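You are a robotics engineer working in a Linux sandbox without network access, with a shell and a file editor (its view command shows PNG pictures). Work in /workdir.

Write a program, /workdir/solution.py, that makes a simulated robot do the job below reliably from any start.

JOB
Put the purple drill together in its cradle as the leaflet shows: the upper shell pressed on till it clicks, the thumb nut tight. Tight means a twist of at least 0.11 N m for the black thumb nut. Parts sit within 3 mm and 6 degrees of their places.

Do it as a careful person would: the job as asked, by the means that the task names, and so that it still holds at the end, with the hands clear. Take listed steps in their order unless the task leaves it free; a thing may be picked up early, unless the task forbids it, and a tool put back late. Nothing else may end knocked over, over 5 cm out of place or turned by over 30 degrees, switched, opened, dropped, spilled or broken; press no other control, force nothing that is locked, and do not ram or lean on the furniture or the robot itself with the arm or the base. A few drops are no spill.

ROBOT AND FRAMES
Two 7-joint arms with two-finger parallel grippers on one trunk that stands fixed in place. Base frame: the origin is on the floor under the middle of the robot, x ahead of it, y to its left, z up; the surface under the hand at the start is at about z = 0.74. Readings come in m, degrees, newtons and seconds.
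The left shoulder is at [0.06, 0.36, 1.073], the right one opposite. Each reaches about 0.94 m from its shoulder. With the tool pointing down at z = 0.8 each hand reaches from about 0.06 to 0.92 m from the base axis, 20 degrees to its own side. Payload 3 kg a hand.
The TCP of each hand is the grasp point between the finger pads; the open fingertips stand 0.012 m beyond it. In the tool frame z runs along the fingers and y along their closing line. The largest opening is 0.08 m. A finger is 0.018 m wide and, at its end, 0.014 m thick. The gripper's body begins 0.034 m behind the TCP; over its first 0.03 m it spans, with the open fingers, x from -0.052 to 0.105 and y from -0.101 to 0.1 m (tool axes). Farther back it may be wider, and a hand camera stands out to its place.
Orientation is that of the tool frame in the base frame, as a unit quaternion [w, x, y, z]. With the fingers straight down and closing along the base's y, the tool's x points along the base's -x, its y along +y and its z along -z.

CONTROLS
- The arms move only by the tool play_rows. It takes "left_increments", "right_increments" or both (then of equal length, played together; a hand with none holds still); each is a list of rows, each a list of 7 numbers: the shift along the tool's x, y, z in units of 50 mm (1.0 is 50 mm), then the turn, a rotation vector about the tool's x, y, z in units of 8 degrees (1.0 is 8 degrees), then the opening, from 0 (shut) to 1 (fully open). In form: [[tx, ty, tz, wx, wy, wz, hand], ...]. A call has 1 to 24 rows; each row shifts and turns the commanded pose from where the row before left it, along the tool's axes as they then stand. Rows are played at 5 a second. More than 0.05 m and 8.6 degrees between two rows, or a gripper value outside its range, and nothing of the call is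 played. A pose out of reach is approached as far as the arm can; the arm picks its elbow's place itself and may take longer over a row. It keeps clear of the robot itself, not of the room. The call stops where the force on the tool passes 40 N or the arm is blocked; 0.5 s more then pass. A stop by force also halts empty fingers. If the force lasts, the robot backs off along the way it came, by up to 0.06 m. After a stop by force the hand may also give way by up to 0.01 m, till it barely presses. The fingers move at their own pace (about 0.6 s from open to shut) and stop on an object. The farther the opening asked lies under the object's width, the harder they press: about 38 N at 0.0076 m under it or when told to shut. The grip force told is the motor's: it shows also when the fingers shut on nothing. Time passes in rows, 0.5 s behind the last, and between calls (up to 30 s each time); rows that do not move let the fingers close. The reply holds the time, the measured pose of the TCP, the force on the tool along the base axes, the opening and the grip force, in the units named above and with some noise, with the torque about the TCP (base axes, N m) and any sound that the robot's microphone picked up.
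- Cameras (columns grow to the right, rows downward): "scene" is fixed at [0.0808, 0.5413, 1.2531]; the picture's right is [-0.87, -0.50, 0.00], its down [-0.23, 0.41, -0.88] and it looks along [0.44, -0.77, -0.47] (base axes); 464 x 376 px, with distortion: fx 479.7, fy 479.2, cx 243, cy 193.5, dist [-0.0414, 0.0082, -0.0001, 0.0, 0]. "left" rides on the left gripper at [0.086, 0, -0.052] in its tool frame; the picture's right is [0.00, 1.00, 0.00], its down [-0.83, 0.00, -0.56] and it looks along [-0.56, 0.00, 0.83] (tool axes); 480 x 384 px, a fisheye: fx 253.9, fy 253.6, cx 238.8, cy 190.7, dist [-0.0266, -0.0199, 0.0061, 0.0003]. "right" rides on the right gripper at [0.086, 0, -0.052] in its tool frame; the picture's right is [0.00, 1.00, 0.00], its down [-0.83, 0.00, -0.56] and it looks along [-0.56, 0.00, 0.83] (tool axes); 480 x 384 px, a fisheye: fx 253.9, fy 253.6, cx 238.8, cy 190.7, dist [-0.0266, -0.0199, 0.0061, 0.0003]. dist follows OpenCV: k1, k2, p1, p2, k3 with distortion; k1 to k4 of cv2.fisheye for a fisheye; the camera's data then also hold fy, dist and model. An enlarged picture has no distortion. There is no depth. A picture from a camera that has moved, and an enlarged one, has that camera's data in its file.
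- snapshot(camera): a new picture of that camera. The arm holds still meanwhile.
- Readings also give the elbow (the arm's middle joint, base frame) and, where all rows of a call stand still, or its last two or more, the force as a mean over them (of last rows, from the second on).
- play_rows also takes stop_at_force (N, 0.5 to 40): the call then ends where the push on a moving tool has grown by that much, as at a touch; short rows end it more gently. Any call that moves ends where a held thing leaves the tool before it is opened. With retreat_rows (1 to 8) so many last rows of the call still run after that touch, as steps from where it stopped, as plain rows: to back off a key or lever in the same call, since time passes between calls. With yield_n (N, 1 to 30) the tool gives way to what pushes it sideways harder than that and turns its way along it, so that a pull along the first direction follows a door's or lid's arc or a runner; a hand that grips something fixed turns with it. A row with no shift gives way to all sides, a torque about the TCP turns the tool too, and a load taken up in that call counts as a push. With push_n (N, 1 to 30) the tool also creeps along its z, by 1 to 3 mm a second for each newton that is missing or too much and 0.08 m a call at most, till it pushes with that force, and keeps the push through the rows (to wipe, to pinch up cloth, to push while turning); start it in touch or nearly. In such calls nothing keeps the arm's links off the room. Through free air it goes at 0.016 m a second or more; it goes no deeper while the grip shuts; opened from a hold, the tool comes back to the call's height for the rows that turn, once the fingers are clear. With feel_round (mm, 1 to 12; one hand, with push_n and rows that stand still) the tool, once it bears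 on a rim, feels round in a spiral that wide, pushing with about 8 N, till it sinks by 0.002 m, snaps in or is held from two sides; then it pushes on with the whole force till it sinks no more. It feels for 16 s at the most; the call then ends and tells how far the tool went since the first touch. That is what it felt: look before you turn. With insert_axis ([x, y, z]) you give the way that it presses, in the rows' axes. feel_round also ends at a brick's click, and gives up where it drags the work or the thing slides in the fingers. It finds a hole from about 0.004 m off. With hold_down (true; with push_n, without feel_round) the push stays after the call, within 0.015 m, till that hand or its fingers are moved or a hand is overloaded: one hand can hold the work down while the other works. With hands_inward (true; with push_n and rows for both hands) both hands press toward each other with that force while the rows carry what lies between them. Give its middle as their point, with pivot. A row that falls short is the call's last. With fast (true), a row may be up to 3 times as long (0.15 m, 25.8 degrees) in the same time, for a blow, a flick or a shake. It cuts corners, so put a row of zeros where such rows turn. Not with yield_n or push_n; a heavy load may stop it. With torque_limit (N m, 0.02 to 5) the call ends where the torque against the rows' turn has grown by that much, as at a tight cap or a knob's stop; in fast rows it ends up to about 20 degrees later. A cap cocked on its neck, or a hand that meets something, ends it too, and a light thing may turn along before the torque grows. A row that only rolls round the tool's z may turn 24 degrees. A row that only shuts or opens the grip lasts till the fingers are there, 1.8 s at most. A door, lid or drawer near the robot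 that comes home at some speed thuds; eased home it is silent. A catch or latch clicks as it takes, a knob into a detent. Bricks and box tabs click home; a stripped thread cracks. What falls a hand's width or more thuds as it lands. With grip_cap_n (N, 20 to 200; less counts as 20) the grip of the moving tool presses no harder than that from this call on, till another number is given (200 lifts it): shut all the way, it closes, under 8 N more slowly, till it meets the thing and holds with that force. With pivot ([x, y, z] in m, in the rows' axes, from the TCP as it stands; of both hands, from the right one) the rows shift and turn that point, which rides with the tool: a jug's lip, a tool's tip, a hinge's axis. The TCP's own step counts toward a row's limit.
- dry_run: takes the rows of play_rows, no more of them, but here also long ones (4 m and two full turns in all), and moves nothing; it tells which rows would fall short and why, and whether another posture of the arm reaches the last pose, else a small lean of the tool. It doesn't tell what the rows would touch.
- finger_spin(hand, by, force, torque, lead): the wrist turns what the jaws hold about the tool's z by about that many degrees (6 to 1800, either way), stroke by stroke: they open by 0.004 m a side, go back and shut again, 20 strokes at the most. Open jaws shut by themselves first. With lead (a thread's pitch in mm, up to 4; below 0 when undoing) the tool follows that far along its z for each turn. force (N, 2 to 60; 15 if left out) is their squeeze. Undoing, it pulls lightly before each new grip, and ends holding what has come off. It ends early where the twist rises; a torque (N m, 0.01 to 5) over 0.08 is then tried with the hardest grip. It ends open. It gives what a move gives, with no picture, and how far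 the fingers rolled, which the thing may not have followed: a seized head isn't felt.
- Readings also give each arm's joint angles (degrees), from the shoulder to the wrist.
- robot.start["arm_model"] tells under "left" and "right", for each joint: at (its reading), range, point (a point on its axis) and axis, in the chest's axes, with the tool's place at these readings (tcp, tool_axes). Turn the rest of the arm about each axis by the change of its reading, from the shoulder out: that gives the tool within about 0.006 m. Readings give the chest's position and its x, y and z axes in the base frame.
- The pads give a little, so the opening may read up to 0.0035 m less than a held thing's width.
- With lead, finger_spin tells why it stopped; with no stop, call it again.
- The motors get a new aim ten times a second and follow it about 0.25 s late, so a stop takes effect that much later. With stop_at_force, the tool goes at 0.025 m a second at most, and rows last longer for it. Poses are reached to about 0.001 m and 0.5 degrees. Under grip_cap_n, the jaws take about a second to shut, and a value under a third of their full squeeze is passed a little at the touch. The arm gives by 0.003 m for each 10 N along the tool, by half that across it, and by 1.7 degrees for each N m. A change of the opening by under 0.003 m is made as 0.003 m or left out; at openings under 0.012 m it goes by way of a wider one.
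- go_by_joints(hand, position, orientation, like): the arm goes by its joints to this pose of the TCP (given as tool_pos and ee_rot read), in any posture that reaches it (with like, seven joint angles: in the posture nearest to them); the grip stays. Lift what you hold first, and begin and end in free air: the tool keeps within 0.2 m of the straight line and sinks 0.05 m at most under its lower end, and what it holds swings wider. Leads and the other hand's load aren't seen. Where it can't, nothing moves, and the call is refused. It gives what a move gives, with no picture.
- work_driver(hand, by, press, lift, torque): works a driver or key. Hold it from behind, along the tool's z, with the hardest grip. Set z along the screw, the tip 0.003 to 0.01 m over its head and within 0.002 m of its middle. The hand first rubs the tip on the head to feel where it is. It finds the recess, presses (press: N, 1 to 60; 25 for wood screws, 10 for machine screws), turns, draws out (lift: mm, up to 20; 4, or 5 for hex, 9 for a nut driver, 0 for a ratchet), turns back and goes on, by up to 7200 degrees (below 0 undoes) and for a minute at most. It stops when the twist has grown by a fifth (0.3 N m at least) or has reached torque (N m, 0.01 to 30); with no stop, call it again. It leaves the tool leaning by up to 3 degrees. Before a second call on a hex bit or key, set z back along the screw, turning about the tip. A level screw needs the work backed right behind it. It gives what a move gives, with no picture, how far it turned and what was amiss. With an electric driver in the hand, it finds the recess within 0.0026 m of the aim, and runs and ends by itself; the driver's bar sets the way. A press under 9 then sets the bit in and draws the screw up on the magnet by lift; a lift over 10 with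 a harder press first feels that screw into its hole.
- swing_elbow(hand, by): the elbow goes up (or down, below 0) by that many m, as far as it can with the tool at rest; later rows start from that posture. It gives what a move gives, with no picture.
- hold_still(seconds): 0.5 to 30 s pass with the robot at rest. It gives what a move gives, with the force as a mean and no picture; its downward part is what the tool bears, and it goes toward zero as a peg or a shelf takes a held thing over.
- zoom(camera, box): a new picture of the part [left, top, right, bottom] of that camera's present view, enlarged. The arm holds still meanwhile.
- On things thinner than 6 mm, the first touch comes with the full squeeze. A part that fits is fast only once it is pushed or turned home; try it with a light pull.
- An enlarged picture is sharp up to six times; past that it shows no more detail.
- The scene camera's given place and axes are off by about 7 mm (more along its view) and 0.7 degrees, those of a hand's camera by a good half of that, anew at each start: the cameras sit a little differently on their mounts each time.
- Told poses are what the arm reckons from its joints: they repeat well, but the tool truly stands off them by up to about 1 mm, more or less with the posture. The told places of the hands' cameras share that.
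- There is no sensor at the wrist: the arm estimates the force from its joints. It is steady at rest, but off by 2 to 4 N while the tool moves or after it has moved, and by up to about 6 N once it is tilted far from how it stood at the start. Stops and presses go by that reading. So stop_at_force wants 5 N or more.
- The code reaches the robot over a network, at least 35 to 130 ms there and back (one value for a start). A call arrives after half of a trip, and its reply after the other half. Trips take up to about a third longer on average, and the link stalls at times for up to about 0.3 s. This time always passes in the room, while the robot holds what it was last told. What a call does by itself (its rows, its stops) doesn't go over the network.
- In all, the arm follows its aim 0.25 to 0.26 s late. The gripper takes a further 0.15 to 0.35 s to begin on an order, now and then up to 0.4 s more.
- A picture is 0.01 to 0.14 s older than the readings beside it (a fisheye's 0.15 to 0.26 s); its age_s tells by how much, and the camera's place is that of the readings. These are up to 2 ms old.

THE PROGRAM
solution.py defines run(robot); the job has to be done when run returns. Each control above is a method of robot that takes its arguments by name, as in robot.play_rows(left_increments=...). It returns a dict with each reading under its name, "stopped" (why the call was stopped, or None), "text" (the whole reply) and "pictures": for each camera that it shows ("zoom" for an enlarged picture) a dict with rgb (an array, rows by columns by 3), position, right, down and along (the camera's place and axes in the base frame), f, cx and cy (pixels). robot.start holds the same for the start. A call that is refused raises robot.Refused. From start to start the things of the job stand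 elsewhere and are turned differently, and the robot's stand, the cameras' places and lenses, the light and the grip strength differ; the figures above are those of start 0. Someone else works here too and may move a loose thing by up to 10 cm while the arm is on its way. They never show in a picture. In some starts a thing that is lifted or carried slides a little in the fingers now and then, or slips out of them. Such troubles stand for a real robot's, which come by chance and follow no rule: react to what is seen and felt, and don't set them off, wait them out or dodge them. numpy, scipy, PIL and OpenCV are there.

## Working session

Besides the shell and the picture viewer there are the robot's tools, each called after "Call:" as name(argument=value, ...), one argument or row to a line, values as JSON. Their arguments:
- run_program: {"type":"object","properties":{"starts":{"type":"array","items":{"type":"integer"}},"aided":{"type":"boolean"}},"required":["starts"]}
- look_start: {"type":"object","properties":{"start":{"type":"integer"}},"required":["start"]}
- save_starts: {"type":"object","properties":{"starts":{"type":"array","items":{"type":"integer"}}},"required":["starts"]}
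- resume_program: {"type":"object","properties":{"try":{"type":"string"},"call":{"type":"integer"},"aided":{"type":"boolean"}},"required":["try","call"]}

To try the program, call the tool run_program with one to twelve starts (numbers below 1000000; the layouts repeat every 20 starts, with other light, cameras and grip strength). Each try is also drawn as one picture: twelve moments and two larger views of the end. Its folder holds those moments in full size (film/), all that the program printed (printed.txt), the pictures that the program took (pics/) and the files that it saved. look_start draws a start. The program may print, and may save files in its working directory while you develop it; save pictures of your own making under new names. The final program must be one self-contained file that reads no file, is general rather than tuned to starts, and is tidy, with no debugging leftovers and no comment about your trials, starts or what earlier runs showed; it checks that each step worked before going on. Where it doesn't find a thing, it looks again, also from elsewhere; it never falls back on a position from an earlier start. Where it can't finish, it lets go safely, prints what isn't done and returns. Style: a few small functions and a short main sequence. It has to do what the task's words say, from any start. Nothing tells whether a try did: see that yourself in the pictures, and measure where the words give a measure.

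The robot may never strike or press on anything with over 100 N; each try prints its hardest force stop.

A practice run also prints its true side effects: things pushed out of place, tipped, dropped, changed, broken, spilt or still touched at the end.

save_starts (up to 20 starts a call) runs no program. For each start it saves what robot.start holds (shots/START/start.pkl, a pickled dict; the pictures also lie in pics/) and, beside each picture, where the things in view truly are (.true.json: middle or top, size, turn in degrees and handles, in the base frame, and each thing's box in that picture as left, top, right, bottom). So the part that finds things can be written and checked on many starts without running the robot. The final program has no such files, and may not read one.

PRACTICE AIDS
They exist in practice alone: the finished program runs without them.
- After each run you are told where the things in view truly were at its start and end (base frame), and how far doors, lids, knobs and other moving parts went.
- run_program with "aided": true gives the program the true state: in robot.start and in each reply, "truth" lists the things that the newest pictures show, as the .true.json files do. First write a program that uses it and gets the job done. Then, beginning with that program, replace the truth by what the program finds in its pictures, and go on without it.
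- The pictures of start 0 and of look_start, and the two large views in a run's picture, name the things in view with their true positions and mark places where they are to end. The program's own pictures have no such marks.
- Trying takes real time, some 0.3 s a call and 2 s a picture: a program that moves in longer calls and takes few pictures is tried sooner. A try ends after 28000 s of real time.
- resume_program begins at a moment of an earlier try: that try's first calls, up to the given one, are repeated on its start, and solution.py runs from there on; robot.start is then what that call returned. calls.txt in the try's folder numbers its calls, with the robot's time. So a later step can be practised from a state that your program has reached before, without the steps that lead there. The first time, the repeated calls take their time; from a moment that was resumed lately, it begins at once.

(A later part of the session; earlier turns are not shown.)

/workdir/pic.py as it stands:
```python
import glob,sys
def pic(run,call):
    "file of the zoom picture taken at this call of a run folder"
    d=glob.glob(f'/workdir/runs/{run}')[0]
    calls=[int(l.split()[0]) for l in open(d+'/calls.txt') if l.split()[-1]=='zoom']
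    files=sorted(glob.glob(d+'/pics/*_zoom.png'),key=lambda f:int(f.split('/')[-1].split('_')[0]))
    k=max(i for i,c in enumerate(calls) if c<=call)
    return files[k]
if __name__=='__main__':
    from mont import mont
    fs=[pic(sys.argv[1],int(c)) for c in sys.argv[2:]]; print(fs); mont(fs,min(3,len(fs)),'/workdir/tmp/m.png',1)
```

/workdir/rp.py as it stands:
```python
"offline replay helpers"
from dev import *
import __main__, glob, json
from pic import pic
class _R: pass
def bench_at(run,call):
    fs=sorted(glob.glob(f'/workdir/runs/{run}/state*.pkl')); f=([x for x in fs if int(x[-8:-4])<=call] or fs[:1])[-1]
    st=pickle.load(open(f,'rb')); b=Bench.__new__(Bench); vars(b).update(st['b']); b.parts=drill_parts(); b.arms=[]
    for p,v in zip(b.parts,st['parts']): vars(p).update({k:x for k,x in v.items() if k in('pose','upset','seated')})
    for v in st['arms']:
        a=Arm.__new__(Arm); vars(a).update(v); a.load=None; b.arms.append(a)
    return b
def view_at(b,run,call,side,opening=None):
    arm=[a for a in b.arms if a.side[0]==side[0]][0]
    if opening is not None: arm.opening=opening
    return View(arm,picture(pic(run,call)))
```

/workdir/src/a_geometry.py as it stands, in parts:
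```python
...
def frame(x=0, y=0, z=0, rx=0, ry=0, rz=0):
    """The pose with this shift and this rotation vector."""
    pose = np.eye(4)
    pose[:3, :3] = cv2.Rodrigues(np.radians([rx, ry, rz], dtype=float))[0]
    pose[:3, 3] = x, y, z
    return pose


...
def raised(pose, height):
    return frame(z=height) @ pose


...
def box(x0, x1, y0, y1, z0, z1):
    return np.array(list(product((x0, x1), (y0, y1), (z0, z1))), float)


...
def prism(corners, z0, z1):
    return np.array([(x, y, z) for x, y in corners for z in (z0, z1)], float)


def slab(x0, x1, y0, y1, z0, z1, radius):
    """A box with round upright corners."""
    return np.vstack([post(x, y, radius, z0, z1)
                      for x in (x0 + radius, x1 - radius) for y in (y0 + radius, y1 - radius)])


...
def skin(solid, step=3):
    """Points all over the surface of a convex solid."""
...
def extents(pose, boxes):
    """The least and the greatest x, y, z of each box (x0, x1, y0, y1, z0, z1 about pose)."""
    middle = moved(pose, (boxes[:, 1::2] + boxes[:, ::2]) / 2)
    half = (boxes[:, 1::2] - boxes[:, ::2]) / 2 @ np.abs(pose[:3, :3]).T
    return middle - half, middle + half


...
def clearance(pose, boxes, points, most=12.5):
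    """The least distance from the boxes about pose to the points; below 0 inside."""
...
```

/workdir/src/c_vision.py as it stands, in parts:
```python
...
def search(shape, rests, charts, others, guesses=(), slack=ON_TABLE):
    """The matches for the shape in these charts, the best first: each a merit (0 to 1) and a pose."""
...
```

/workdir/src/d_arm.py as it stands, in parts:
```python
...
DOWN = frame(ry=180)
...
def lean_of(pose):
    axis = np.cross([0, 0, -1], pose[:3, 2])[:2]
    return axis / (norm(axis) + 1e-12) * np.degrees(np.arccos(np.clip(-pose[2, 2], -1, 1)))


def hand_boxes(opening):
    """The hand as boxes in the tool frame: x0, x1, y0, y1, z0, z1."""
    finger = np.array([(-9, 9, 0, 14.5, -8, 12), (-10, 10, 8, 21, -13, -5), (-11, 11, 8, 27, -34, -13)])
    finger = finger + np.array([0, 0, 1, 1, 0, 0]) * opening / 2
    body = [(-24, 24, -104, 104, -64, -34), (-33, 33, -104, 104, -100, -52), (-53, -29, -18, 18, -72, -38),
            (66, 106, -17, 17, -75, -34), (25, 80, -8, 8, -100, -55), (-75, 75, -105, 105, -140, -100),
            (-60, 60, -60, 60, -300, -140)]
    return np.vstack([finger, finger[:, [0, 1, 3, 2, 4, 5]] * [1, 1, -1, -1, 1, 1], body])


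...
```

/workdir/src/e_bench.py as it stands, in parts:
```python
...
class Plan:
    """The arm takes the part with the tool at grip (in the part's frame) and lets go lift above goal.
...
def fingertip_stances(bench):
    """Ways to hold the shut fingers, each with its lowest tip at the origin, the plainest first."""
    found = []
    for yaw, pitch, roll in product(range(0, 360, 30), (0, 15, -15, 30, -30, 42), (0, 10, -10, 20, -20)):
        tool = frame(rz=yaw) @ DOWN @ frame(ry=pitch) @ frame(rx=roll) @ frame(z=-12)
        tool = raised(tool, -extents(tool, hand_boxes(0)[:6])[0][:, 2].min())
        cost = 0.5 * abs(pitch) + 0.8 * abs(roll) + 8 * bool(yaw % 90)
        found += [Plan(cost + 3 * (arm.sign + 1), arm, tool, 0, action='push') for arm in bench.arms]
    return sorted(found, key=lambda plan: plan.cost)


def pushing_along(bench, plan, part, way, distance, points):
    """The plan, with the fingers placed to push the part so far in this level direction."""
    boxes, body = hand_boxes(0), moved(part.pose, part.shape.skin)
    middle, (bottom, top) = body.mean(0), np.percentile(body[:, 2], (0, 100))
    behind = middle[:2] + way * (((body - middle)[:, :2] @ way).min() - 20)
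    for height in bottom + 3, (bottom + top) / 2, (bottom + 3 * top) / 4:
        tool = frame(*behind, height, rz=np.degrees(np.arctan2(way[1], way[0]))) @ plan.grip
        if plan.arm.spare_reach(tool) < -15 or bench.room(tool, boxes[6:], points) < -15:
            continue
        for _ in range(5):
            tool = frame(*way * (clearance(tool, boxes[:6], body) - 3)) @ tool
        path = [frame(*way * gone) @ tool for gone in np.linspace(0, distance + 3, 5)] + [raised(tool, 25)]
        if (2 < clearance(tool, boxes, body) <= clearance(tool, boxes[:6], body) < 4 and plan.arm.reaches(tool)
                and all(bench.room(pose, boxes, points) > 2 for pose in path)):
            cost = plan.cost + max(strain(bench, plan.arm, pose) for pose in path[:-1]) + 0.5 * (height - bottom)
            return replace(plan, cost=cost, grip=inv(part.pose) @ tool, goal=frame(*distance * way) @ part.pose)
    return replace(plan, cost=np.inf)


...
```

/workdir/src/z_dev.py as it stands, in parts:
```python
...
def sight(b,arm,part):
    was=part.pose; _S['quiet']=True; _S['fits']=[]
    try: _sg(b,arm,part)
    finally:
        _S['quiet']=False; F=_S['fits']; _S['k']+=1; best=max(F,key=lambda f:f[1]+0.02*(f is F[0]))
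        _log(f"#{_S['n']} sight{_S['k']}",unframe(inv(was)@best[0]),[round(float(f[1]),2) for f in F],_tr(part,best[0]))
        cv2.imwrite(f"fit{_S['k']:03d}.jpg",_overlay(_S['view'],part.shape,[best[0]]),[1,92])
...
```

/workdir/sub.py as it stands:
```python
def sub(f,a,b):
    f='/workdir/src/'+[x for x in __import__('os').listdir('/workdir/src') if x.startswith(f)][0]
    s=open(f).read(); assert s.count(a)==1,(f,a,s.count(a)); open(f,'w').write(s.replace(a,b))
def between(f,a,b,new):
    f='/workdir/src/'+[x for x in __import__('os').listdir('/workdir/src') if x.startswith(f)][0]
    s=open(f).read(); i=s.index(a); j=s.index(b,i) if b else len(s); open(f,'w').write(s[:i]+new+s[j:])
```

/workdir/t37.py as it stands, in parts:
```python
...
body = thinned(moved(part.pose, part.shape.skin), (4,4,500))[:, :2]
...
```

View /workdir/tmp/m.png

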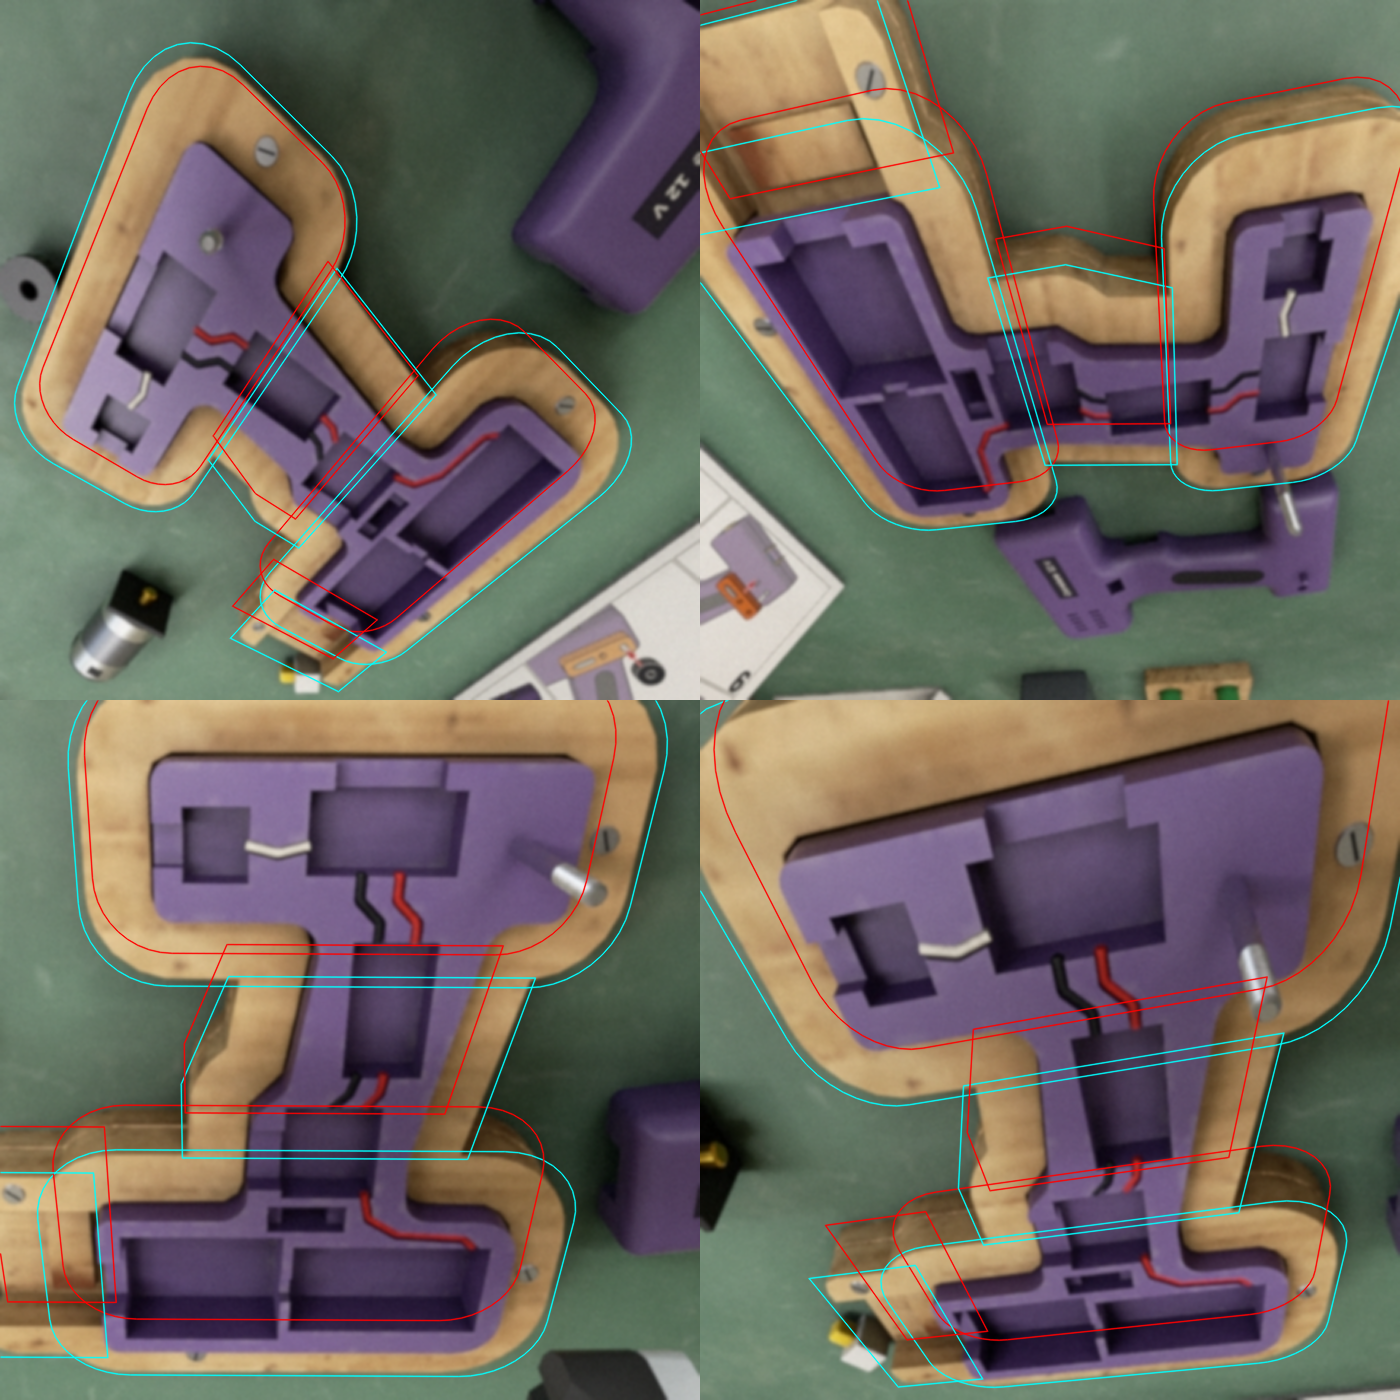

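```bash
cd /workdir && ./lg3 027_start12 700 800 170 | head -40; ./lg3 027_start19 440 462 170; cat > t39.py <<'EOF'
from rp import *
import re
OLD=[slab(-88.5, 88, 21, 118, -38, -9, 28),box(70, 112, 30, 109, -38, -9),slab(-81, 66.5, -118, -39, -38, -9, 24),prism([(-49, 22), (39, 22), (39, -5), (25, -40), (-59, -40)], -38, -9)]
P=np.vstack([skin(s,1) for s in OLD])
for run,call,op in (('027_start12',712,None),('027_start12',753,None),('027_start12',796,None),('027_start19',455,None)):
    b=bench_at(run,call)
    for a in b.arms: a.height_error=0
    l=[l for l in open(f'runs/{run}/log.txt') if f'#{call} play_rows' in l][0]
    pos=1000*np.array(eval(re.search(r'pos (\[.*?\])',l).group(1))); op=1000*float(re.search(r'op ([0-9.]+)',l).group(1))
    v=view_at(b,run,call,'right',op); T=v.tool.copy(); T[:3,3]=pos; T=inv(b.shell)@T
    B=hand_boxes(op); c=[round(clearance(T,B[k:k+1],P),1) for k in range(7)]
    k=int(np.argmin(c)); near=(P-T[:3,3])@T[:3,:3]; d=norm(np.maximum(np.maximum(B[k,::2]-near,near-B[k,1::2]),0),axis=1)
    print(run,call,'op',op,c,'shell pt',P[d.argmin()].round(1),'tool pt',near[d.argmin()].round(1),'lean',lean_of(T).round(),re.search(r'F (\[.*?\])',l).group(1))
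EOF
python t39.py
```

```text
spot thumb nut [639.7 -15.4 748.5 0 0 -112. ] err [-0.3 -0.4 -0.5] yaw 47.0 tilt 0
plan right cost 20 pitch -24 roll 0 w 22 open 30 lift 0 seat goal [692.3 43.6 821.5 -0.2 0.1 -165.2]
#705 fit73 LOWER_SHELL moved [0.7 0.5 -0.1 0 0. 0 ] merit 0.59
#710 sight74 [0.1 -0.1 0.1 0 0 0.9] 0.72 err [-0.4 -0.4 -0.4] yaw 47.9 tilt 0
#712 touch9 F [2.4, 1.6, 0.3] pos [0.6361, -0.0148, 0.7649] op 0.0312 []
#713 touch9 F [0.2, 0.1, 1.5] pos [0.6363, -0.0147, 0.7645] op 0.0312 []
!! Mishap the fingers met something on their way in
#717 [907s] place thumb nut
#735 recognise75 [639.6 -15.4 749.1 -0.1 0.2 -110.1] [0.59]
FOUND thumb nut [639.6 -15.4 748.5 0 0 -110.1] tilt 0 upset False err [-0.4 -0.4 -0.5] yaw 48.9 tilt 0
spot thumb nut [639.6 -15.6 748.5 0 0. -110.1] err [-0.4 -0.6 -0.5] yaw 48.9 tilt 0
plan right cost 19 pitch 18 roll 0 w 22 open 30 lift 0 seat goal [692.3 43.6 821.5 0 0.1 -30.2]
#746 fit76 LOWER_SHELL moved [0. -0.1 0.1 0 0 0. ] merit 0.36
#751 sight77 [-0.3 0.2 0.1 0 0 -6.3] 0.44 err [-0.1 -0.3 -0.4] yaw 42.6 tilt 0
#753 touch9 F [-0.5, 2.9, -2.8] pos [0.6344, -0.0143, 0.7729] op 0.031 []
#754 touch9 F [-0.8, 1.1, -0.5] pos [0.6344, -0.0139, 0.7729] op 0.031 []
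!! Mishap the fingers met something on their way in
#758 [958s] place thumb nut
#777 recognise78 [639.7 -15.4 749.1 -0.2 0.2 111.3] [0.59]
FOUND thumb nut [639.7 -15.4 748.5 0 0 111.3] tilt 0 upset False err [-0.3 -0.4 -0.5] yaw -89.7 tilt 0
spot thumb nut [639.7 -15.3 748.5 0 0 -112. ] err [-0.3 -0.3 -0.5] yaw 47.0 tilt 0
plan right cost 21 pitch 12 roll 0 w 22 open 34 lift 0 seat goal [692.3 43.6 821.5 0 0.1 -45.2]
#788 fit79 LOWER_SHELL moved [0 -0.1 0.2 0 0 0 ] merit 0.36
#793 sight80 [0.1 0.4 0 0 0 4.6] 0.44 err [0.1 -0.5 -0.4] yaw 51.6 tilt 0
#796 touch9 F [0.8, -0.3, 1.3] pos [0.6348, -0.0169, 0.7623] op 0.0342 []
#797 touch9 F [0.6, 0.8, 0.7] pos [0.6347, -0.0166, 0.7623] op 0.0342 []
!! Mishap the fingers met something on their way in
spot work light [579.9 18.9 750.4 0 0 -115.8] err [0.7 -0.6 0.4] yaw 0.2 tilt 0
plan right cost 34 pitch -24 roll 0 w 26 open 34 lift 0 set down goal [580. -220. 750.4 0 0. 150. ]
#449 sight43 [-0.1 0 -0.1 0 0. -0.1] 0.79 err [0.7 -0.5 0.3] yaw 0.1 tilt 0
#455 touch9 F [-3.7, -0.3, 1.4] pos [0.5775, 0.0158, 0.7604] op 0.0341 []
027_start12 712 op 31.2 [np.float64(5.2), 12.5, 12.5, np.float64(-0.0), np.float64(6.4), 12.5, 12.5] shell pt [ -14.9 -118.   -21. ] tool pt [  9.  -29.3  11.9] lean [24. -3.] [2.4, 1.6, 0.3]
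027_start12 753 op 31.0 [np.float64(3.4), 12.5, 12.5, np.float64(7.2), 12.5, 12.5, 12.5] shell pt [ -16.8 -118.   -14.6] tool pt [-12.1  30.4  13.3] lean [18. -1.] [-0.5, 2.9, -2.8]
027_start12 796 op 34.2 [np.float64(9.0), 12.5, 12.5, np.float64(2.2), np.float64(4.6), np.float64(9.2), 12.5] shell pt [  44.3 -117.9  -26.4] tool pt [-11.2 -31.7  12.5] lean [12.  2.] [0.8, -0.3, 1.3]
027_start19 455 op 34.1 [12.5, 12.5, 12.5, np.float64(0.3), np.float64(2.9), np.float64(6.7), 12.5] shell pt [ -40.7 -118.   -26.3] tool pt [  9.2 -31.7  12. ] lean [ 22. -10.] [-3.7, -0.3, 1.4]
```

```bash
cd /workdir && cat > tmp/e3.py <<'EOF'
import sys; sys.path.insert(0,'/workdir')
from sub import *
between('e_','''    for yaw, pitch, roll in product(range(0, 360, 30), (0, 15''','''        found += [Plan(cost + 3 * (arm.sign + 1), arm, tool, 0, action''','''    for side, yaw, pitch, roll in product((0, 9, -9), range(0, 360, 30), (0, 15, -15, 30, -30, 42), (0, 10, -10, 20, -20)):
        tool = frame(y=side, rz=yaw) @ DOWN @ frame(ry=pitch) @ frame(rx=roll) @ frame(z=-12)
        tool = raised(tool, -extents(tool, hand_boxes(0)[:6])[0][:, 2].min())
        cost = 0.5 * abs(pitch) + 0.8 * abs(roll) + 8 * bool(yaw % 90) + 3 * abs(side)
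''')
sub('e_','''    middle, (bottom, top) = body.mean(0), np.percentile(body[:, 2], (0, 100))
''','''    middle, bottom, top = body.mean(0), body[:, 2].min(), body[:, 2].max()
''')
sub('d_','''def hand_boxes(opening):''','''@cache
def hand_boxes(opening):''')
EOF
python tmp/e3.py; time OMP_NUM_THREADS=1 python t37.py
```

```text
gap 0.6943729396720602
-144: [25 after inf push None] [45 after 30 push 999] [70 after 16 push 999] [100 after 12 push 999] [150 after 12 push 999] 
-126: [25 after 92 push 999] [45 after 31 push 999] [70 after 16 push 999] [100 after 14 push 999] [150 after 12 push 999] 
-108: [25 after 89 push 999] [45 after 51 push 999] [70 after 23 push 999] [100 after 17 push 999] [150 after 14 push 999] 
-90: [25 after inf push None] [45 after 55 push 999] [70 after 31 push 999] [100 after 29 push 999] [150 after 26 push 999] 
-72: [25 after inf push None] [45 after 51 push 999] [70 after 45 push 999] [100 after 48 push 999] [150 after 53 push 999] 
-54: [25 after inf push None] [45 after inf push None] [70 after inf push None] [100 after inf push None] [150 after inf push None] 
-36: [25 after inf push None] [45 after inf push None] [70 after inf push None] [100 after inf push None] blocked
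-18: [25 after inf push None] [45 after inf push None] [70 after inf push None] [100 after inf push None] blocked
0: [25 after inf push None] [45 after inf push None] [70 after inf push None] [100 after inf push None] blocked
18: blocked
36: blocked
54: blocked
72: blocked
90: blocked
108: blocked
126: blocked
144: blocked
162: blocked
180: [25 after inf push None] [45 after inf push None] [70 after 16 push 73] blocked
-162: [25 after inf push None] [45 after 35 push 67] [70 after 14 push 68] blocked
real	1m6.454s
user	1m6.282s
sys	0m0.153s
```

```bash
cd /workdir && sed -i 's/    try: _sg(b,arm,part)/    try: return _sg(b,arm,part)/' src/z_dev.py && ./mk && (OMP_NUM_THREADS=1 nohup python t6.py 0 1 2 3 4 5 6 7 8 9 > tmp/a.txt 2>&1 & OMP_NUM_THREADS=1 nohup python t6.py 12 19 18 10 11 13 14 15 16 17 > tmp/b.txt 2>&1 &)
```

```text
(no output)
```

Call:
run_program(
  starts=[12,19,18,3,11,14],
  aided=true,
)

```text
start 12: the program ran to its end; ended at 1253 s after 711 calls; force stops 0; side effects: none; picture: runs/028_start12/film.png
truly, at the start (base frame, m): drill motor middle [0.745, -0.158, 0.758], turned 87.0 degrees; drill gearbox middle [0.889, -0.326, 0.762], turned 7.0 degrees; trigger switch middle [0.697, -0.321, 0.752], turned -38.0 degrees; speed control board middle [0.587, -0.175, 0.751], turned -161.0 degrees; contact block middle [0.509, -0.236, 0.751], turned 153.0 degrees; work light middle [0.865, -0.134, 0.75], turned -144.0 degrees; direction slider middle [0.565, -0.086, 0.769], turned -64.0 degrees; bit holder middle [0.857, -0.419, 0.746], turned -180.0 degrees; upper drill shell middle [0.733, 0.167, 0.755], turned -82.0 degrees; black thumb nut middle [0.64, -0.015, 0.749], turned -159.0 degrees; lower drill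 shell middle [0.771, -0.003, 0.79], turned -90.0 degrees; slider stand middle [0.565, -0.086, 0.752], turned -64.0 degrees; battery cell middle [0.688, 0.393, 0.766], turned 90.0 degrees; battery cell middle [0.742, 0.393, 0.766], turned 90.0 degrees
truly, at the end (base frame, m): drill motor middle [0.527, 0.098, 0.758], turned -80.0 degrees; drill gearbox middle [0.841, -0.08, 0.779], turned -90.0 degrees; trigger switch middle [0.697, -0.321, 0.752], turned -38.0 degrees; speed control board middle [0.587, -0.175, 0.751], turned -161.0 degrees; contact block middle [0.509, -0.236, 0.751], turned 153.0 degrees; work light middle [0.801, -0.148, 0.75], turned -166.0 degrees; direction slider middle [0.565, -0.086, 0.769], turned -64.0 degrees; bit holder middle [0.857, -0.419, 0.746], turned -180.0 degrees; upper drill shell middle [0.733, 0.167, 0.755], turned -82.0 degrees; black thumb nut middle [0.64, -0.015, 0.749], turned -159.0 degrees; battery cell middle [0.688, 0.447, 0.766], turned 90.0 degrees; battery cell middle [0.688, 0.393, 0.766], turned 90.0 degrees
Mishap: the motor has slid too far in the fingers
Mishap: the motor has slid too far in the fingers
Mishap: the motor has slid too far in the fingers
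Mishap: the motor has slid too far in the fingers
Mishap: the motor has slid too far in the fingers
Mishap: the motor has slid too far in the fingers
Mishap: the motor has slid too far in the fingers
Mishap: the left arm was stopped: stopped in row 3 (left hand): the held thing left the tool; the commanded pose is now the measured one
Not done: put in the motor, put in the trigger switch, put in the direction slider, put in the speed board, put in the work light, put in the contact block, put on the upper shell, press it shut, put on the bit holder, put on the thumb nut, tighten it

start 19: the program ran to its end; ended at 1639 s after 960 calls; force stops 0; side effects: none; picture: runs/028_start19/film.png
truly, at the start (base frame, m): drill motor middle [0.429, -0.273, 0.758], turned 106.0 degrees; drill gearbox middle [0.866, -0.05, 0.762], turned 86.0 degrees; trigger switch middle [0.681, -0.266, 0.752], turned 133.0 degrees; speed control board middle [0.743, -0.343, 0.751], turned -129.0 degrees; contact block middle [0.473, -0.142, 0.751], turned -179.0 degrees; work light middle [0.577, 0.015, 0.75], turned -116.0 degrees; direction slider middle [0.509, -0.058, 0.769], turned -112.0 degrees; bit holder middle [0.833, -0.226, 0.746], turned 128.0 degrees; upper drill shell middle [0.635, 0.215, 0.755], turned 142.0 degrees; black thumb nut middle [0.667, -0.132, 0.749], turned 179.0 degrees; lower drill shell middle [0.721, -0.003, 0.79], turned -90.0 degrees; slider stand middle [0.509, -0.058, 0.752], turned -112.0 degrees; battery cell middle [0.692, 0.393, 0.766], turned 90.0 degrees; battery cell middle [0.638, 0.393, 0.766], turned 90.0 degrees; cell stand middle [0.665, 0.42, 0.748], turned -90.0 degrees; battery cover middle [0.805,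 0.42, 0.776], turned -90.0 degrees
truly, at the end (base frame, m): drill motor middle [0.79, 0.021, 0.779], turned -91.0 degrees; drill gearbox middle [0.79, -0.081, 0.779], turned -90.0 degrees; trigger switch middle [0.735, -0.012, 0.779], turned -90.0 degrees; speed control board middle [0.688, 0.015, 0.779], turned 89.0 degrees; contact block middle [0.632, 0.01, 0.779], turned -90.0 degrees; work light middle [0.642, -0.038, 0.779], turned -91.0 degrees; direction slider middle [0.76, -0.004, 0.779], turned 90.0 degrees; bit holder middle [0.643, 0.021, 0.806], turned -90.0 degrees; upper drill shell middle [0.721, -0.003, 0.794], turned -90.0 degrees; black thumb nut middle [0.643, 0.044, 0.822], turned 103.0 degrees; battery cell middle [0.638, 0.447, 0.766], turned 90.0 degrees; battery cell middle [0.638, 0.393, 0.766], turned 90.0 degrees; cell stand middle [0.665, 0.42, 0.748], turned -90.0 degrees; battery cell middle [0.692, 0.447, 0.766], turned 90.0 degrees; battery cell middle [0.692, 0.393, 0.766], turned 90.0 degrees
Mishap: the direction slider has slid too far in the fingers
The drill is together.

start 18: the program ran to its end; ended at 1363 s after 846 calls; force stops 0; side effects: none; picture: runs/028_start18/film.png
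truly, at the start (base frame, m): drill motor middle [0.505, 0.034, 0.758], turned -46.0 degrees; drill gearbox middle [0.765, -0.36, 0.762], turned 45.0 degrees; trigger switch middle [0.716, -0.174, 0.752], turned -173.0 degrees; speed control board middle [0.822, 0.064, 0.751], turned 80.0 degrees; contact block middle [0.58, -0.254, 0.751], turned 168.0 degrees; work light middle [0.806, 0.017, 0.75], turned 105.0 degrees; direction slider middle [0.583, -0.078, 0.769], turned -86.0 degrees; bit holder middle [0.622, -0.409, 0.746], turned 67.0 degrees; upper drill shell middle [0.657, 0.26, 0.755], turned 142.0 degrees; black thumb nut middle [0.467, -0.114, 0.749], turned 156.0 degrees; slider stand middle [0.583, -0.078, 0.752], turned -86.0 degrees; lower drill shell middle [0.671, 0.047, 0.79], turned -90.0 degrees; battery cell middle [0.642, 0.443, 0.766], turned 90.0 degrees; battery cell middle [0.588, 0.443, 0.766], turned 90.0 degrees; battery cover middle [0.755, 0.47, 0.776], turned -90.0 degrees; purple drill leaflet middle [0.977, 0.02, 0.873], turned -89.0 degrees
truly, at the end (base frame, m): drill motor middle [0.741, 0.07, 0.779], turned -90.0 degrees; drill gearbox middle [0.741, -0.031, 0.779], turned -90.0 degrees; trigger switch middle [0.686, 0.037, 0.779], turned -90.0 degrees; speed control board middle [0.639, 0.065, 0.779], turned 90.0 degrees; contact block middle [0.583, 0.059, 0.779], turned -90.0 degrees; work light middle [0.593, 0.011, 0.779], turned -90.0 degrees; direction slider middle [0.71, 0.046, 0.779], turned 90.0 degrees; bit holder middle [0.593, 0.07, 0.806], turned -90.0 degrees; upper drill shell middle [0.672, 0.047, 0.794], turned -90.0 degrees; black thumb nut middle [0.593, 0.093, 0.822], turned 67.0 degrees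; battery cell middle [0.588, 0.443, 0.766], turned 90.0 degrees; battery cell middle [0.588, 0.497, 0.766], turned 90.0 degrees; cell stand middle [0.615, 0.47, 0.748], turned -90.0 degrees; battery cell middle [0.642, 0.443, 0.766], turned 90.0 degrees; battery cell middle [0.642, 0.497, 0.766], turned 90.0 degrees; battery case middle [0.65, 0.637, 0.761], turned -90.0 degrees
Mishap: the upper shell is not where it was
The drill is together.

start 3: the program ran to its end; ended at 1478 s after 977 calls; force stops 0; side effects: none; picture: runs/028_start3/film.png
truly, at the start (base frame, m): drill motor middle [0.559, 0.036, 0.758], turned 0.0 degrees; drill gearbox middle [0.893, -0.355, 0.762], turned -142.0 degrees; trigger switch middle [0.693, -0.386, 0.752], turned -165.0 degrees; speed control board middle [0.479, -0.321, 0.751], turned -113.0 degrees; contact block middle [0.596, -0.175, 0.751], turned 159.0 degrees; work light middle [0.575, -0.233, 0.75], turned -115.0 degrees; direction slider middle [0.544, -0.052, 0.769], turned -82.0 degrees; bit holder middle [0.777, -0.313, 0.746], turned 122.0 degrees; upper drill shell middle [0.686, 0.203, 0.755], turned 28.0 degrees; black thumb nut middle [0.675, -0.284, 0.749], turned -54.0 degrees; battery cell middle [0.688, 0.393, 0.766], turned 90.0 degrees; battery cell middle [0.742, 0.393, 0.766], turned 90.0 degrees; battery cell middle [0.688, 0.447, 0.766], turned 90.0 degrees; cell stand middle [0.715, 0.42, 0.748], turned -90.0 degrees; battery cell middle [0.742, 0.447, 0.766], turned 90.0 degrees; lower drill shell middle [0.771, -0.003, 0.79], turned -90.0 degrees
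truly, at the end (base frame, m): drill motor middle [0.84, 0.022, 0.779], turned -89.0 degrees; drill gearbox middle [0.841, -0.08, 0.779], turned -90.0 degrees; trigger switch middle [0.785, -0.012, 0.779], turned -90.0 degrees; contact block middle [0.682, 0.009, 0.779], turned -90.0 degrees; work light middle [0.693, -0.039, 0.779], turned -89.0 degrees; direction slider middle [0.81, -0.003, 0.779], turned -90.0 degrees; bit holder middle [0.692, 0.019, 0.806], turned -90.0 degrees; upper drill shell middle [0.771, -0.003, 0.794], turned -90.0 degrees; black thumb nut middle [0.692, 0.043, 0.822], turned -152.0 degrees; battery cell middle [0.688, 0.447, 0.766], turned 90.0 degrees; battery cell middle [0.688, 0.393, 0.766], turned 90.0 degrees
Mishap: the gearbox did not go in
Mishap: the motor has slid too far in the fingers
Mishap: the trigger switch has slid too far in the fingers
The drill is together.

start 11: the program ran to its end; ended at 1165 s after 720 calls; force stops 0; side effects: none; picture: runs/028_start11/film.png
truly, at the start (base frame, m): drill motor middle [0.698, -0.234, 0.758], turned -64.0 degrees; drill gearbox middle [0.79, -0.336, 0.762], turned -97.0 degrees; trigger switch middle [0.486, -0.379, 0.752], turned -153.0 degrees; speed control board middle [0.833, -0.076, 0.751], turned -18.0 degrees; contact block middle [0.81, 0.103, 0.751], turned 134.0 degrees; work light middle [0.393, -0.394, 0.75], turned -161.0 degrees; direction slider middle [0.564, -0.167, 0.769], turned -95.0 degrees; bit holder middle [0.809, -0.466, 0.746], turned 167.0 degrees; upper drill shell middle [0.674, 0.158, 0.755], turned -12.0 degrees; black thumb nut middle [0.82, -0.152, 0.749], turned 95.0 degrees; lower drill shell middle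 [0.671, -0.053, 0.79], turned -90.0 degrees; battery cell middle [0.642, 0.343, 0.766], turned 90.0 degrees; slider stand middle [0.564, -0.167, 0.752], turned -95.0 degrees; battery cell middle [0.588, 0.343, 0.766], turned 90.0 degrees; battery cover middle [0.755, 0.37, 0.776], turned -90.0 degrees; cell stand middle [0.615, 0.37, 0.748], turned -90.0 degrees
truly, at the end (base frame, m): drill motor middle [0.741, -0.03, 0.779], turned -91.0 degrees; drill gearbox middle [0.74, -0.131, 0.779], turned -90.0 degrees; trigger switch middle [0.685, -0.062, 0.779], turned -91.0 degrees; speed control board middle [0.638, -0.034, 0.779], turned 89.0 degrees; contact block middle [0.582, -0.04, 0.779], turned -90.0 degrees; direction slider middle [0.71, -0.054, 0.779], turned -90.0 degrees; bit holder middle [0.593, -0.029, 0.806], turned -90.0 degrees; upper drill shell middle [0.671, -0.053, 0.794], turned -91.0 degrees; black thumb nut middle [0.593, -0.006, 0.822], turned 104.0 degrees; battery cell middle [0.588, 0.397, 0.766], turned 90.0 degrees; battery cell middle [0.588, 0.343, 0.766], turned 90.0 degrees; battery cell middle [0.642, 0.397, 0.766], turned 90.0 degrees; cell stand middle [0.615, 0.37, 0.748], turned -90.0 degrees; battery cell middle [0.642, 0.343, 0.766], turned 90.0 degrees; battery case middle [0.65, 0.538, 0.761], turned -90.0 degrees; battery cell middle [0.588, 0.683, 0.766], turned 90.0 degrees
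The drill is together.

start 14: the program ran to its end; ended at 1156 s after 741 calls; force stops 0; side effects: none; picture: runs/028_start14/film.png
truly, at the start (base frame, m): drill motor middle [0.84, -0.227, 0.758], turned -169.0 degrees; drill gearbox middle [0.813, -0.339, 0.762], turned -41.0 degrees; trigger switch middle [0.52, -0.365, 0.752], turned 39.0 degrees; speed control board middle [0.533, -0.235, 0.751], turned 110.0 degrees; contact block middle [0.693, -0.205, 0.751], turned -86.0 degrees; work light middle [0.641, -0.2, 0.75], turned -59.0 degrees; direction slider middle [0.497, -0.121, 0.769], turned -96.0 degrees; bit holder middle [0.697, -0.357, 0.746], turned 19.0 degrees; upper drill shell middle [0.72, 0.176, 0.755], turned 23.0 degrees; black thumb nut middle [0.633, -0.244, 0.749], turned -178.0 degrees; slider stand middle [0.497, -0.121, 0.752], turned -96.0 degrees; battery cell middle [0.692, 0.343, 0.766], turned 90.0 degrees; battery cell middle [0.638, 0.343, 0.766], turned 90.0 degrees; lower drill shell middle [0.721, -0.053, 0.79], turned -90.0 degrees; cell stand middle [0.665, 0.37, 0.748], turned -90.0 degrees; battery cell middle [0.692, 0.397, 0.766], turned 90.0 degrees
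truly, at the end (base frame, m): drill motor middle [0.79, -0.028, 0.779], turned -90.0 degrees; drill gearbox middle [0.79, -0.13, 0.779], turned -90.0 degrees; trigger switch middle [0.734, -0.062, 0.779], turned -90.0 degrees; speed control board middle [0.688, -0.035, 0.779], turned -90.0 degrees; contact block middle [0.631, -0.04, 0.779], turned -90.0 degrees; work light middle [0.641, -0.088, 0.779], turned -90.0 degrees; direction slider middle [0.76, -0.054, 0.779], turned 90.0 degrees; bit holder middle [0.642, -0.03, 0.806], turned -90.0 degrees; upper drill shell middle [0.72, -0.052, 0.794], turned -90.0 degrees; black thumb nut middle [0.642, -0.006, 0.822], turned 77.0 degrees; battery cell middle [0.638, 0.397, 0.766], turned 90.0 degrees; battery cell middle [0.638, 0.343, 0.766], turned 90.0 degrees; cell stand middle [0.665, 0.37, 0.748], turned -90.0 degrees; battery cell middle [0.692, 0.397, 0.766], turned 90.0 degrees; battery cell middle [0.692, 0.343, 0.766], turned 90.0 degrees; battery case middle [0.7, 0.538, 0.761], turned -90.0 degrees
Mishap: the motor is not where it was
The drill is together.
```

```bash
cd /workdir; ./sm 028 | cut -c1-1800; cat tmp/a.txt tmp/b.txt; ./lg3 028_start12 225 330
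```

```text
== 028_start3 #151 hold8 SLID [-8.8  0.2 -3.3  0.1 -2.8  0.3] gearbox shift 7.56 | #155 touch | #158 hold9 SLID [-3.9  0.5  6.8  0.2  2.3  0.4] gearbox shift 5.61 | #162 touch | #173 touch | #189 touch | #205 touch | #221 touch | #224 hold14 SLID [ 1.   0.1 -0.2  0.9 -0.6  1.2] gearbox shift 1.32 | #237 touch | #251 touch | #265 touch | #281 touch | #297 touch | #313 touch | #324 touch | #329 touch | #332 the gearbox did not go in | #339 hold23 SLID [11.5 -0.4 -3.6 -0.2  3.   1.1] gearbox shift 5.02 | #434 plan left cost 72 pitch 18 roll -11 w 36 open 48 lift 17 seat  | #465 the motor has slid too far in the fingers | #488 plan left cost 72 pitch 18 roll -11 w 36 open 48 lift 17 seat  | #523 hold48 SLID [ 1.1 -0.1  4.9 -0.2  1.3 -0.2] motor shift 5.4 | #566 the trigger switch has slid too far in the fingers | #709 hold76 SLID [-0.5 -0.1  3.2 -0.2 -0.4 -0.2] speed board shift 2.4 | END 977 1633s
== 028_start11 #327 plan right cost 111 pitch -24 roll -5 w 41 open 53 lift 0 set down  | #706 inspect93 thumb nut [ 2.9 -0.5  1.3  0.1 -0.6  0.6] 0.58 NOTSIT err [-0.9 -1.5  0.3] yaw 159.2 tilt 0 | END 720 1380s
== 028_start12 #125 plan right cost 52 pitch -30 roll 9 w 0 open 0 lift 0 push  | FOUND work light tilt 0 upset False err [ 0.1  0.5 -0.4] yaw 0.1 tilt 0 | #286 plan left cost 71 pitch 18 roll -11 w 36 open 48 lift 16 seat  | #317 the motor has slid too far in the fingers | #340 plan left cost 71 pitch 18 roll -11 w 36 open 48 lift 16 seat  | #371 the motor has slid too far in the fingers | #394 plan left cost 71 pitch 18 roll -11 w 36 open 48 lift 16 seat  | #423 the motor has slid too far in the fingers | #446 plan left cost 71 pitch 18 roll -11 w 36 open 48 lift 16 seat  | #477 the motor has slid too far in the fingers | #500 plan left cost 71 pitch 18 roll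 -11 w 36 open 48 lift 16 seat  | #535 hold54 SLID [ 0.3 -0.   1.9 -0.3 -0.1 -0.1] motor shift 1.87 | #535 the motor has slid too far in the fingers | #558 plan left cost 71 pitch 18 roll -11 w 36 open 48 lift 16 seat  | #590 the motor has slid too far in the fingers | #613 plan left cost 71 pitch 18 roll -11 w 36 open 48 lift 16 seat  | #653 the motor has slid too far in the fingers | #676 plan left cost 71 pitch 18 roll -11 w 36 open 48 lift 16 seat  | #704 the left arm was stopped: the held thing left the tool | END 711 1490s
== 028_start14 #207 the motor is not where it was | FOUND motor tilt 0 upset False err [-0.   0.1 -0. ] yaw 0.3 tilt 0 | #594 touch | #597 hold71 SLID [ 0.3 -0.   0.3 -0.1 -2.4 -0.3] upper shell shift 2.17 | END 741 1295s
== 028_start18 #165 plan right cost 63 pitch -15 roll 19 w 0 open 0 lift 0 push  | FOUND work light tilt 0 upset False err [-0.4 -0.  -0.1] yaw 0.0 tilt 0 | #640 the upper shell is not where it was | FOUND upper shell tilt 0 upset False err [ 1.1 -0.1 -0.6] yaw -0.2 tilt 0 | END 846 1511s
== 028_start19 #125 plan right cost 88 pitch -30 roll 9 w 0 open 0 lift 0 push  | FOUND gearbox tilt 0 upset False err [ 0.2 -0.5  0.3] yaw -0.9 tilt 0 | #157 plan right cost 84 pitch -30 roll 9 w 0 open 0 lift 0 push  | FOUND gearbox tilt 0 upset False err [ 1.1 -1.   0.3] yaw -0.6 tilt 0 | #189 plan right cost 84 pitch -30 roll 9 w 0 open 0 lift 0 push  | FOUND gearbox tilt 0 upset False err [ 0.6 -1.3  0.3] yaw -0.9 tilt 0 | #222 plan right cost 84 pitch -30 roll 9 w 0 open 0 lift 0 push  | FOUND gearbox tilt 0 upset False err [ 1.1 -0.3  0.3] yaw -0.5 tilt 0 | #264 plan right cost 83 pitch -30 roll 9 w 0 open 0 lift 0 push  | FOUND gearbox tilt 0 upset False err [ 0.7 -0.8  0.3] yaw -0.7 tilt 0 | #328 hold12 SLID [-2.  -0.  -1.3 -0.7  8.3  0.2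] gearbox shift 5.63 | #529 the direction slider has slid too far in the fingers | FOUND direction slider tilt 0 upset False err [ 0.6 -0.5  0.1] yaw 179.7 tilt 0 | #869 hold88 SLID [-0.5 -0.   0.3 -0.1  3.6 -0.1] bit holder shift 2.75 | #941 inspect98 thumb nut [ 2.6 -0.3  3.8 -0.1 -0.7  0.3] 0.56 NOTSIT err [ 0.5 -1.8  0.7] yaw -15.3 tilt 0 | END 960 2040s
 0||mot R42 p-6 >> |swi R29 p12 >> ||||blo R10 >> ||| 17s
 1|lig R2 >> blo R40 p30 r17 PUSH[-96. -29.] >> ||||||||| 123s
 2|||||||||| 7s
 3|gea R43 p-24 r5 l5|mot R4 >> mot L74 p-18 r-11 l15|swi R26 p-12 l3|sli R28 p-24 l3|||||| 70s
 4|gea R11 r6 >> |mot R13 r-6 >> |||||||| 91s
 5|gea R30 r12 l5|mot R34 p-12 l7|||||||| 97s
 6||mot R45 p6 l7|||||||| 38s
 7||mot R35 p-6 >> ||||lig R30 p-18 >> |||| 36s
 8|||||||||| 19s
 9|||||||blo R1 >> ||| 18s
12|lig R55 p30 r9 PUSH[-67. -22.] >> gea R18 p-24 >> gea R37 r12 l7|mot R4 >> mot L74 p-18 r-11 l15|swi R29 p-12 l3|sli R28 p-24 l3||||||nut R32 p-12 153s
19|gea L81 p42 PUSH[ -3. -45.] >> gea R48 p-6 r12 >> |mot R54 r12 l13||||lig R33 >> |||hol R27 p6| 305s
18|boa L39 p-6 >> lig L62 p15 r-10 PUSH[  8. 150.] >> gea R1 >> |mot L35 p-18 l10||||lig L26 p-6 >> |||| 230s
10|hol R6 >> |mot R49 p6 >> ||||lig R27 p6 l1|blo R31 p18 r-6 >> ||| 38s
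11|nut R7 p-6 >> ||||boa R88 p15 r10 PUSH[ 8. 24.] >> boa R63 p24 >> ||blo L14 p-6 >> ||| 153s
13|blo R37 >> |mot L77 p-6 r12 l13||||lig R1 >> |||| 32s
14||mot R16 p-6 r-6 >> mot R33 p-12 l9|swi R1 >> ||||||| 23s
15||mot R1 >> |||boa R32||blo R45 p12 r-6 >> ||| 28s
16|hol R24 >> nut R18 >> gea R61 p-18 r-17 l12||||boa R88 p30 r9 PUSH[ -10. -150.] >> boa R35 p30 >> ||||| 87s
17|||||boa R33 p-6 >> ||blo R10 >> ||| 14s
#226 fit12 GEARBOX moved [-0.4 0.2 0 0 0.2 0.1] merit 0.43
#226 fit13 GEARBOX moved [-0.2 0 -0.1 -0.4 0.1 0 ] merit 0.43
held vs plan [-0.1 0.1 0.1 0.1 0.3 -0.1] opening 43.0 err [-0.5 0.8 -44.2] yaw 0.4 tilt 0
#233 hold14 same [-0.1 0 0.1 -0.2 0 0.1] gearbox shift 0.11 op 43.0
lowered [0 -0.6 7. 0 0 0 ] lift 7
#245 inspect15 gearbox [-0.3 0.7 -0.1 -0.1 0.5 0 ] 0.54 err [-0.3 0.7 -0.7] yaw -0.1 tilt 0
#245 [624s] place motor
spot motor [745.3 -158.2 758. 0 0 86.7] err [0.3 -0.2 0 ] yaw -0.3 tilt 0
plan right cost 4 pitch 0 roll 0 w 36 open 48 lift 0 set down goal [680. -160. 757.9 0 0. -60. ]
#255 sight16 [0.3 -0.3 -0.1 0 0 0 ] 0.59 err [0.6 0.1 -0.2] yaw -0.2 tilt 0
#266 fit17 MOTOR moved [0.1 0.1 0 0.1 -0.1 -0.1] merit 0.56
#269 fit18 MOTOR moved [-0.1 -0.3 0 0.1 0.1 0 ] merit 0.54
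#269 fit19 MOTOR moved [0 0 0. 0.1 0.1 0 ] merit 0.55
held vs plan [0.2 0 -0.3 0.1 -0.1 -0.1] opening 35.4 err [0.8 0.1 -44.2] yaw -0.3 tilt 0
#275 hold20 same [-0.1 -0.1 0.3 0 -0.5 0 ] motor shift 0.37 op 35.4
spot motor [679.6 -159.8 758. 0 0. -59.9] err [-0.4 0.2 0 ] yaw 0.1 tilt 0
plan left cost 71 pitch 18 roll -11 w 36 open 48 lift 16 seat goal [839.7 21.6 778.6 0 0.1 -90. ]
#294 fit21 LOWER_SHELL moved [-0.4 0.1 0.1 0 0. 0.2] merit 0.81
#300 sight22 [-0.9 -0.3 -0.2 0 0 0.1] 0.66 err [-1.1 0.8 -0.2] yaw 0.2 tilt 0
#307 fit23 MOTOR moved [0.1 0 0.1 0.1 0.3 0.2] merit 0.69
#310 fit24 MOTOR moved [0 0.4 0 0 0 2.6] merit 0.73
#310 fit25 MOTOR moved [0. 0 0 -0.1 0 0 ] merit 0.73
held vs plan [0.4 0 -0.4 0 0.2 3. ] opening 35.0 err [-0.8 -0.1 -45.1] yaw -0.1 tilt 0
#317 hold26 same [0 0 0 -0.2 0 0 ] motor shift 0.04 op 35.0
!! Mishap the motor has slid too far in the fingers
#327 hold27 same [0. 0 0 -0.2 -0.1 -0.1] motor shift 0.1 op 35.0
```

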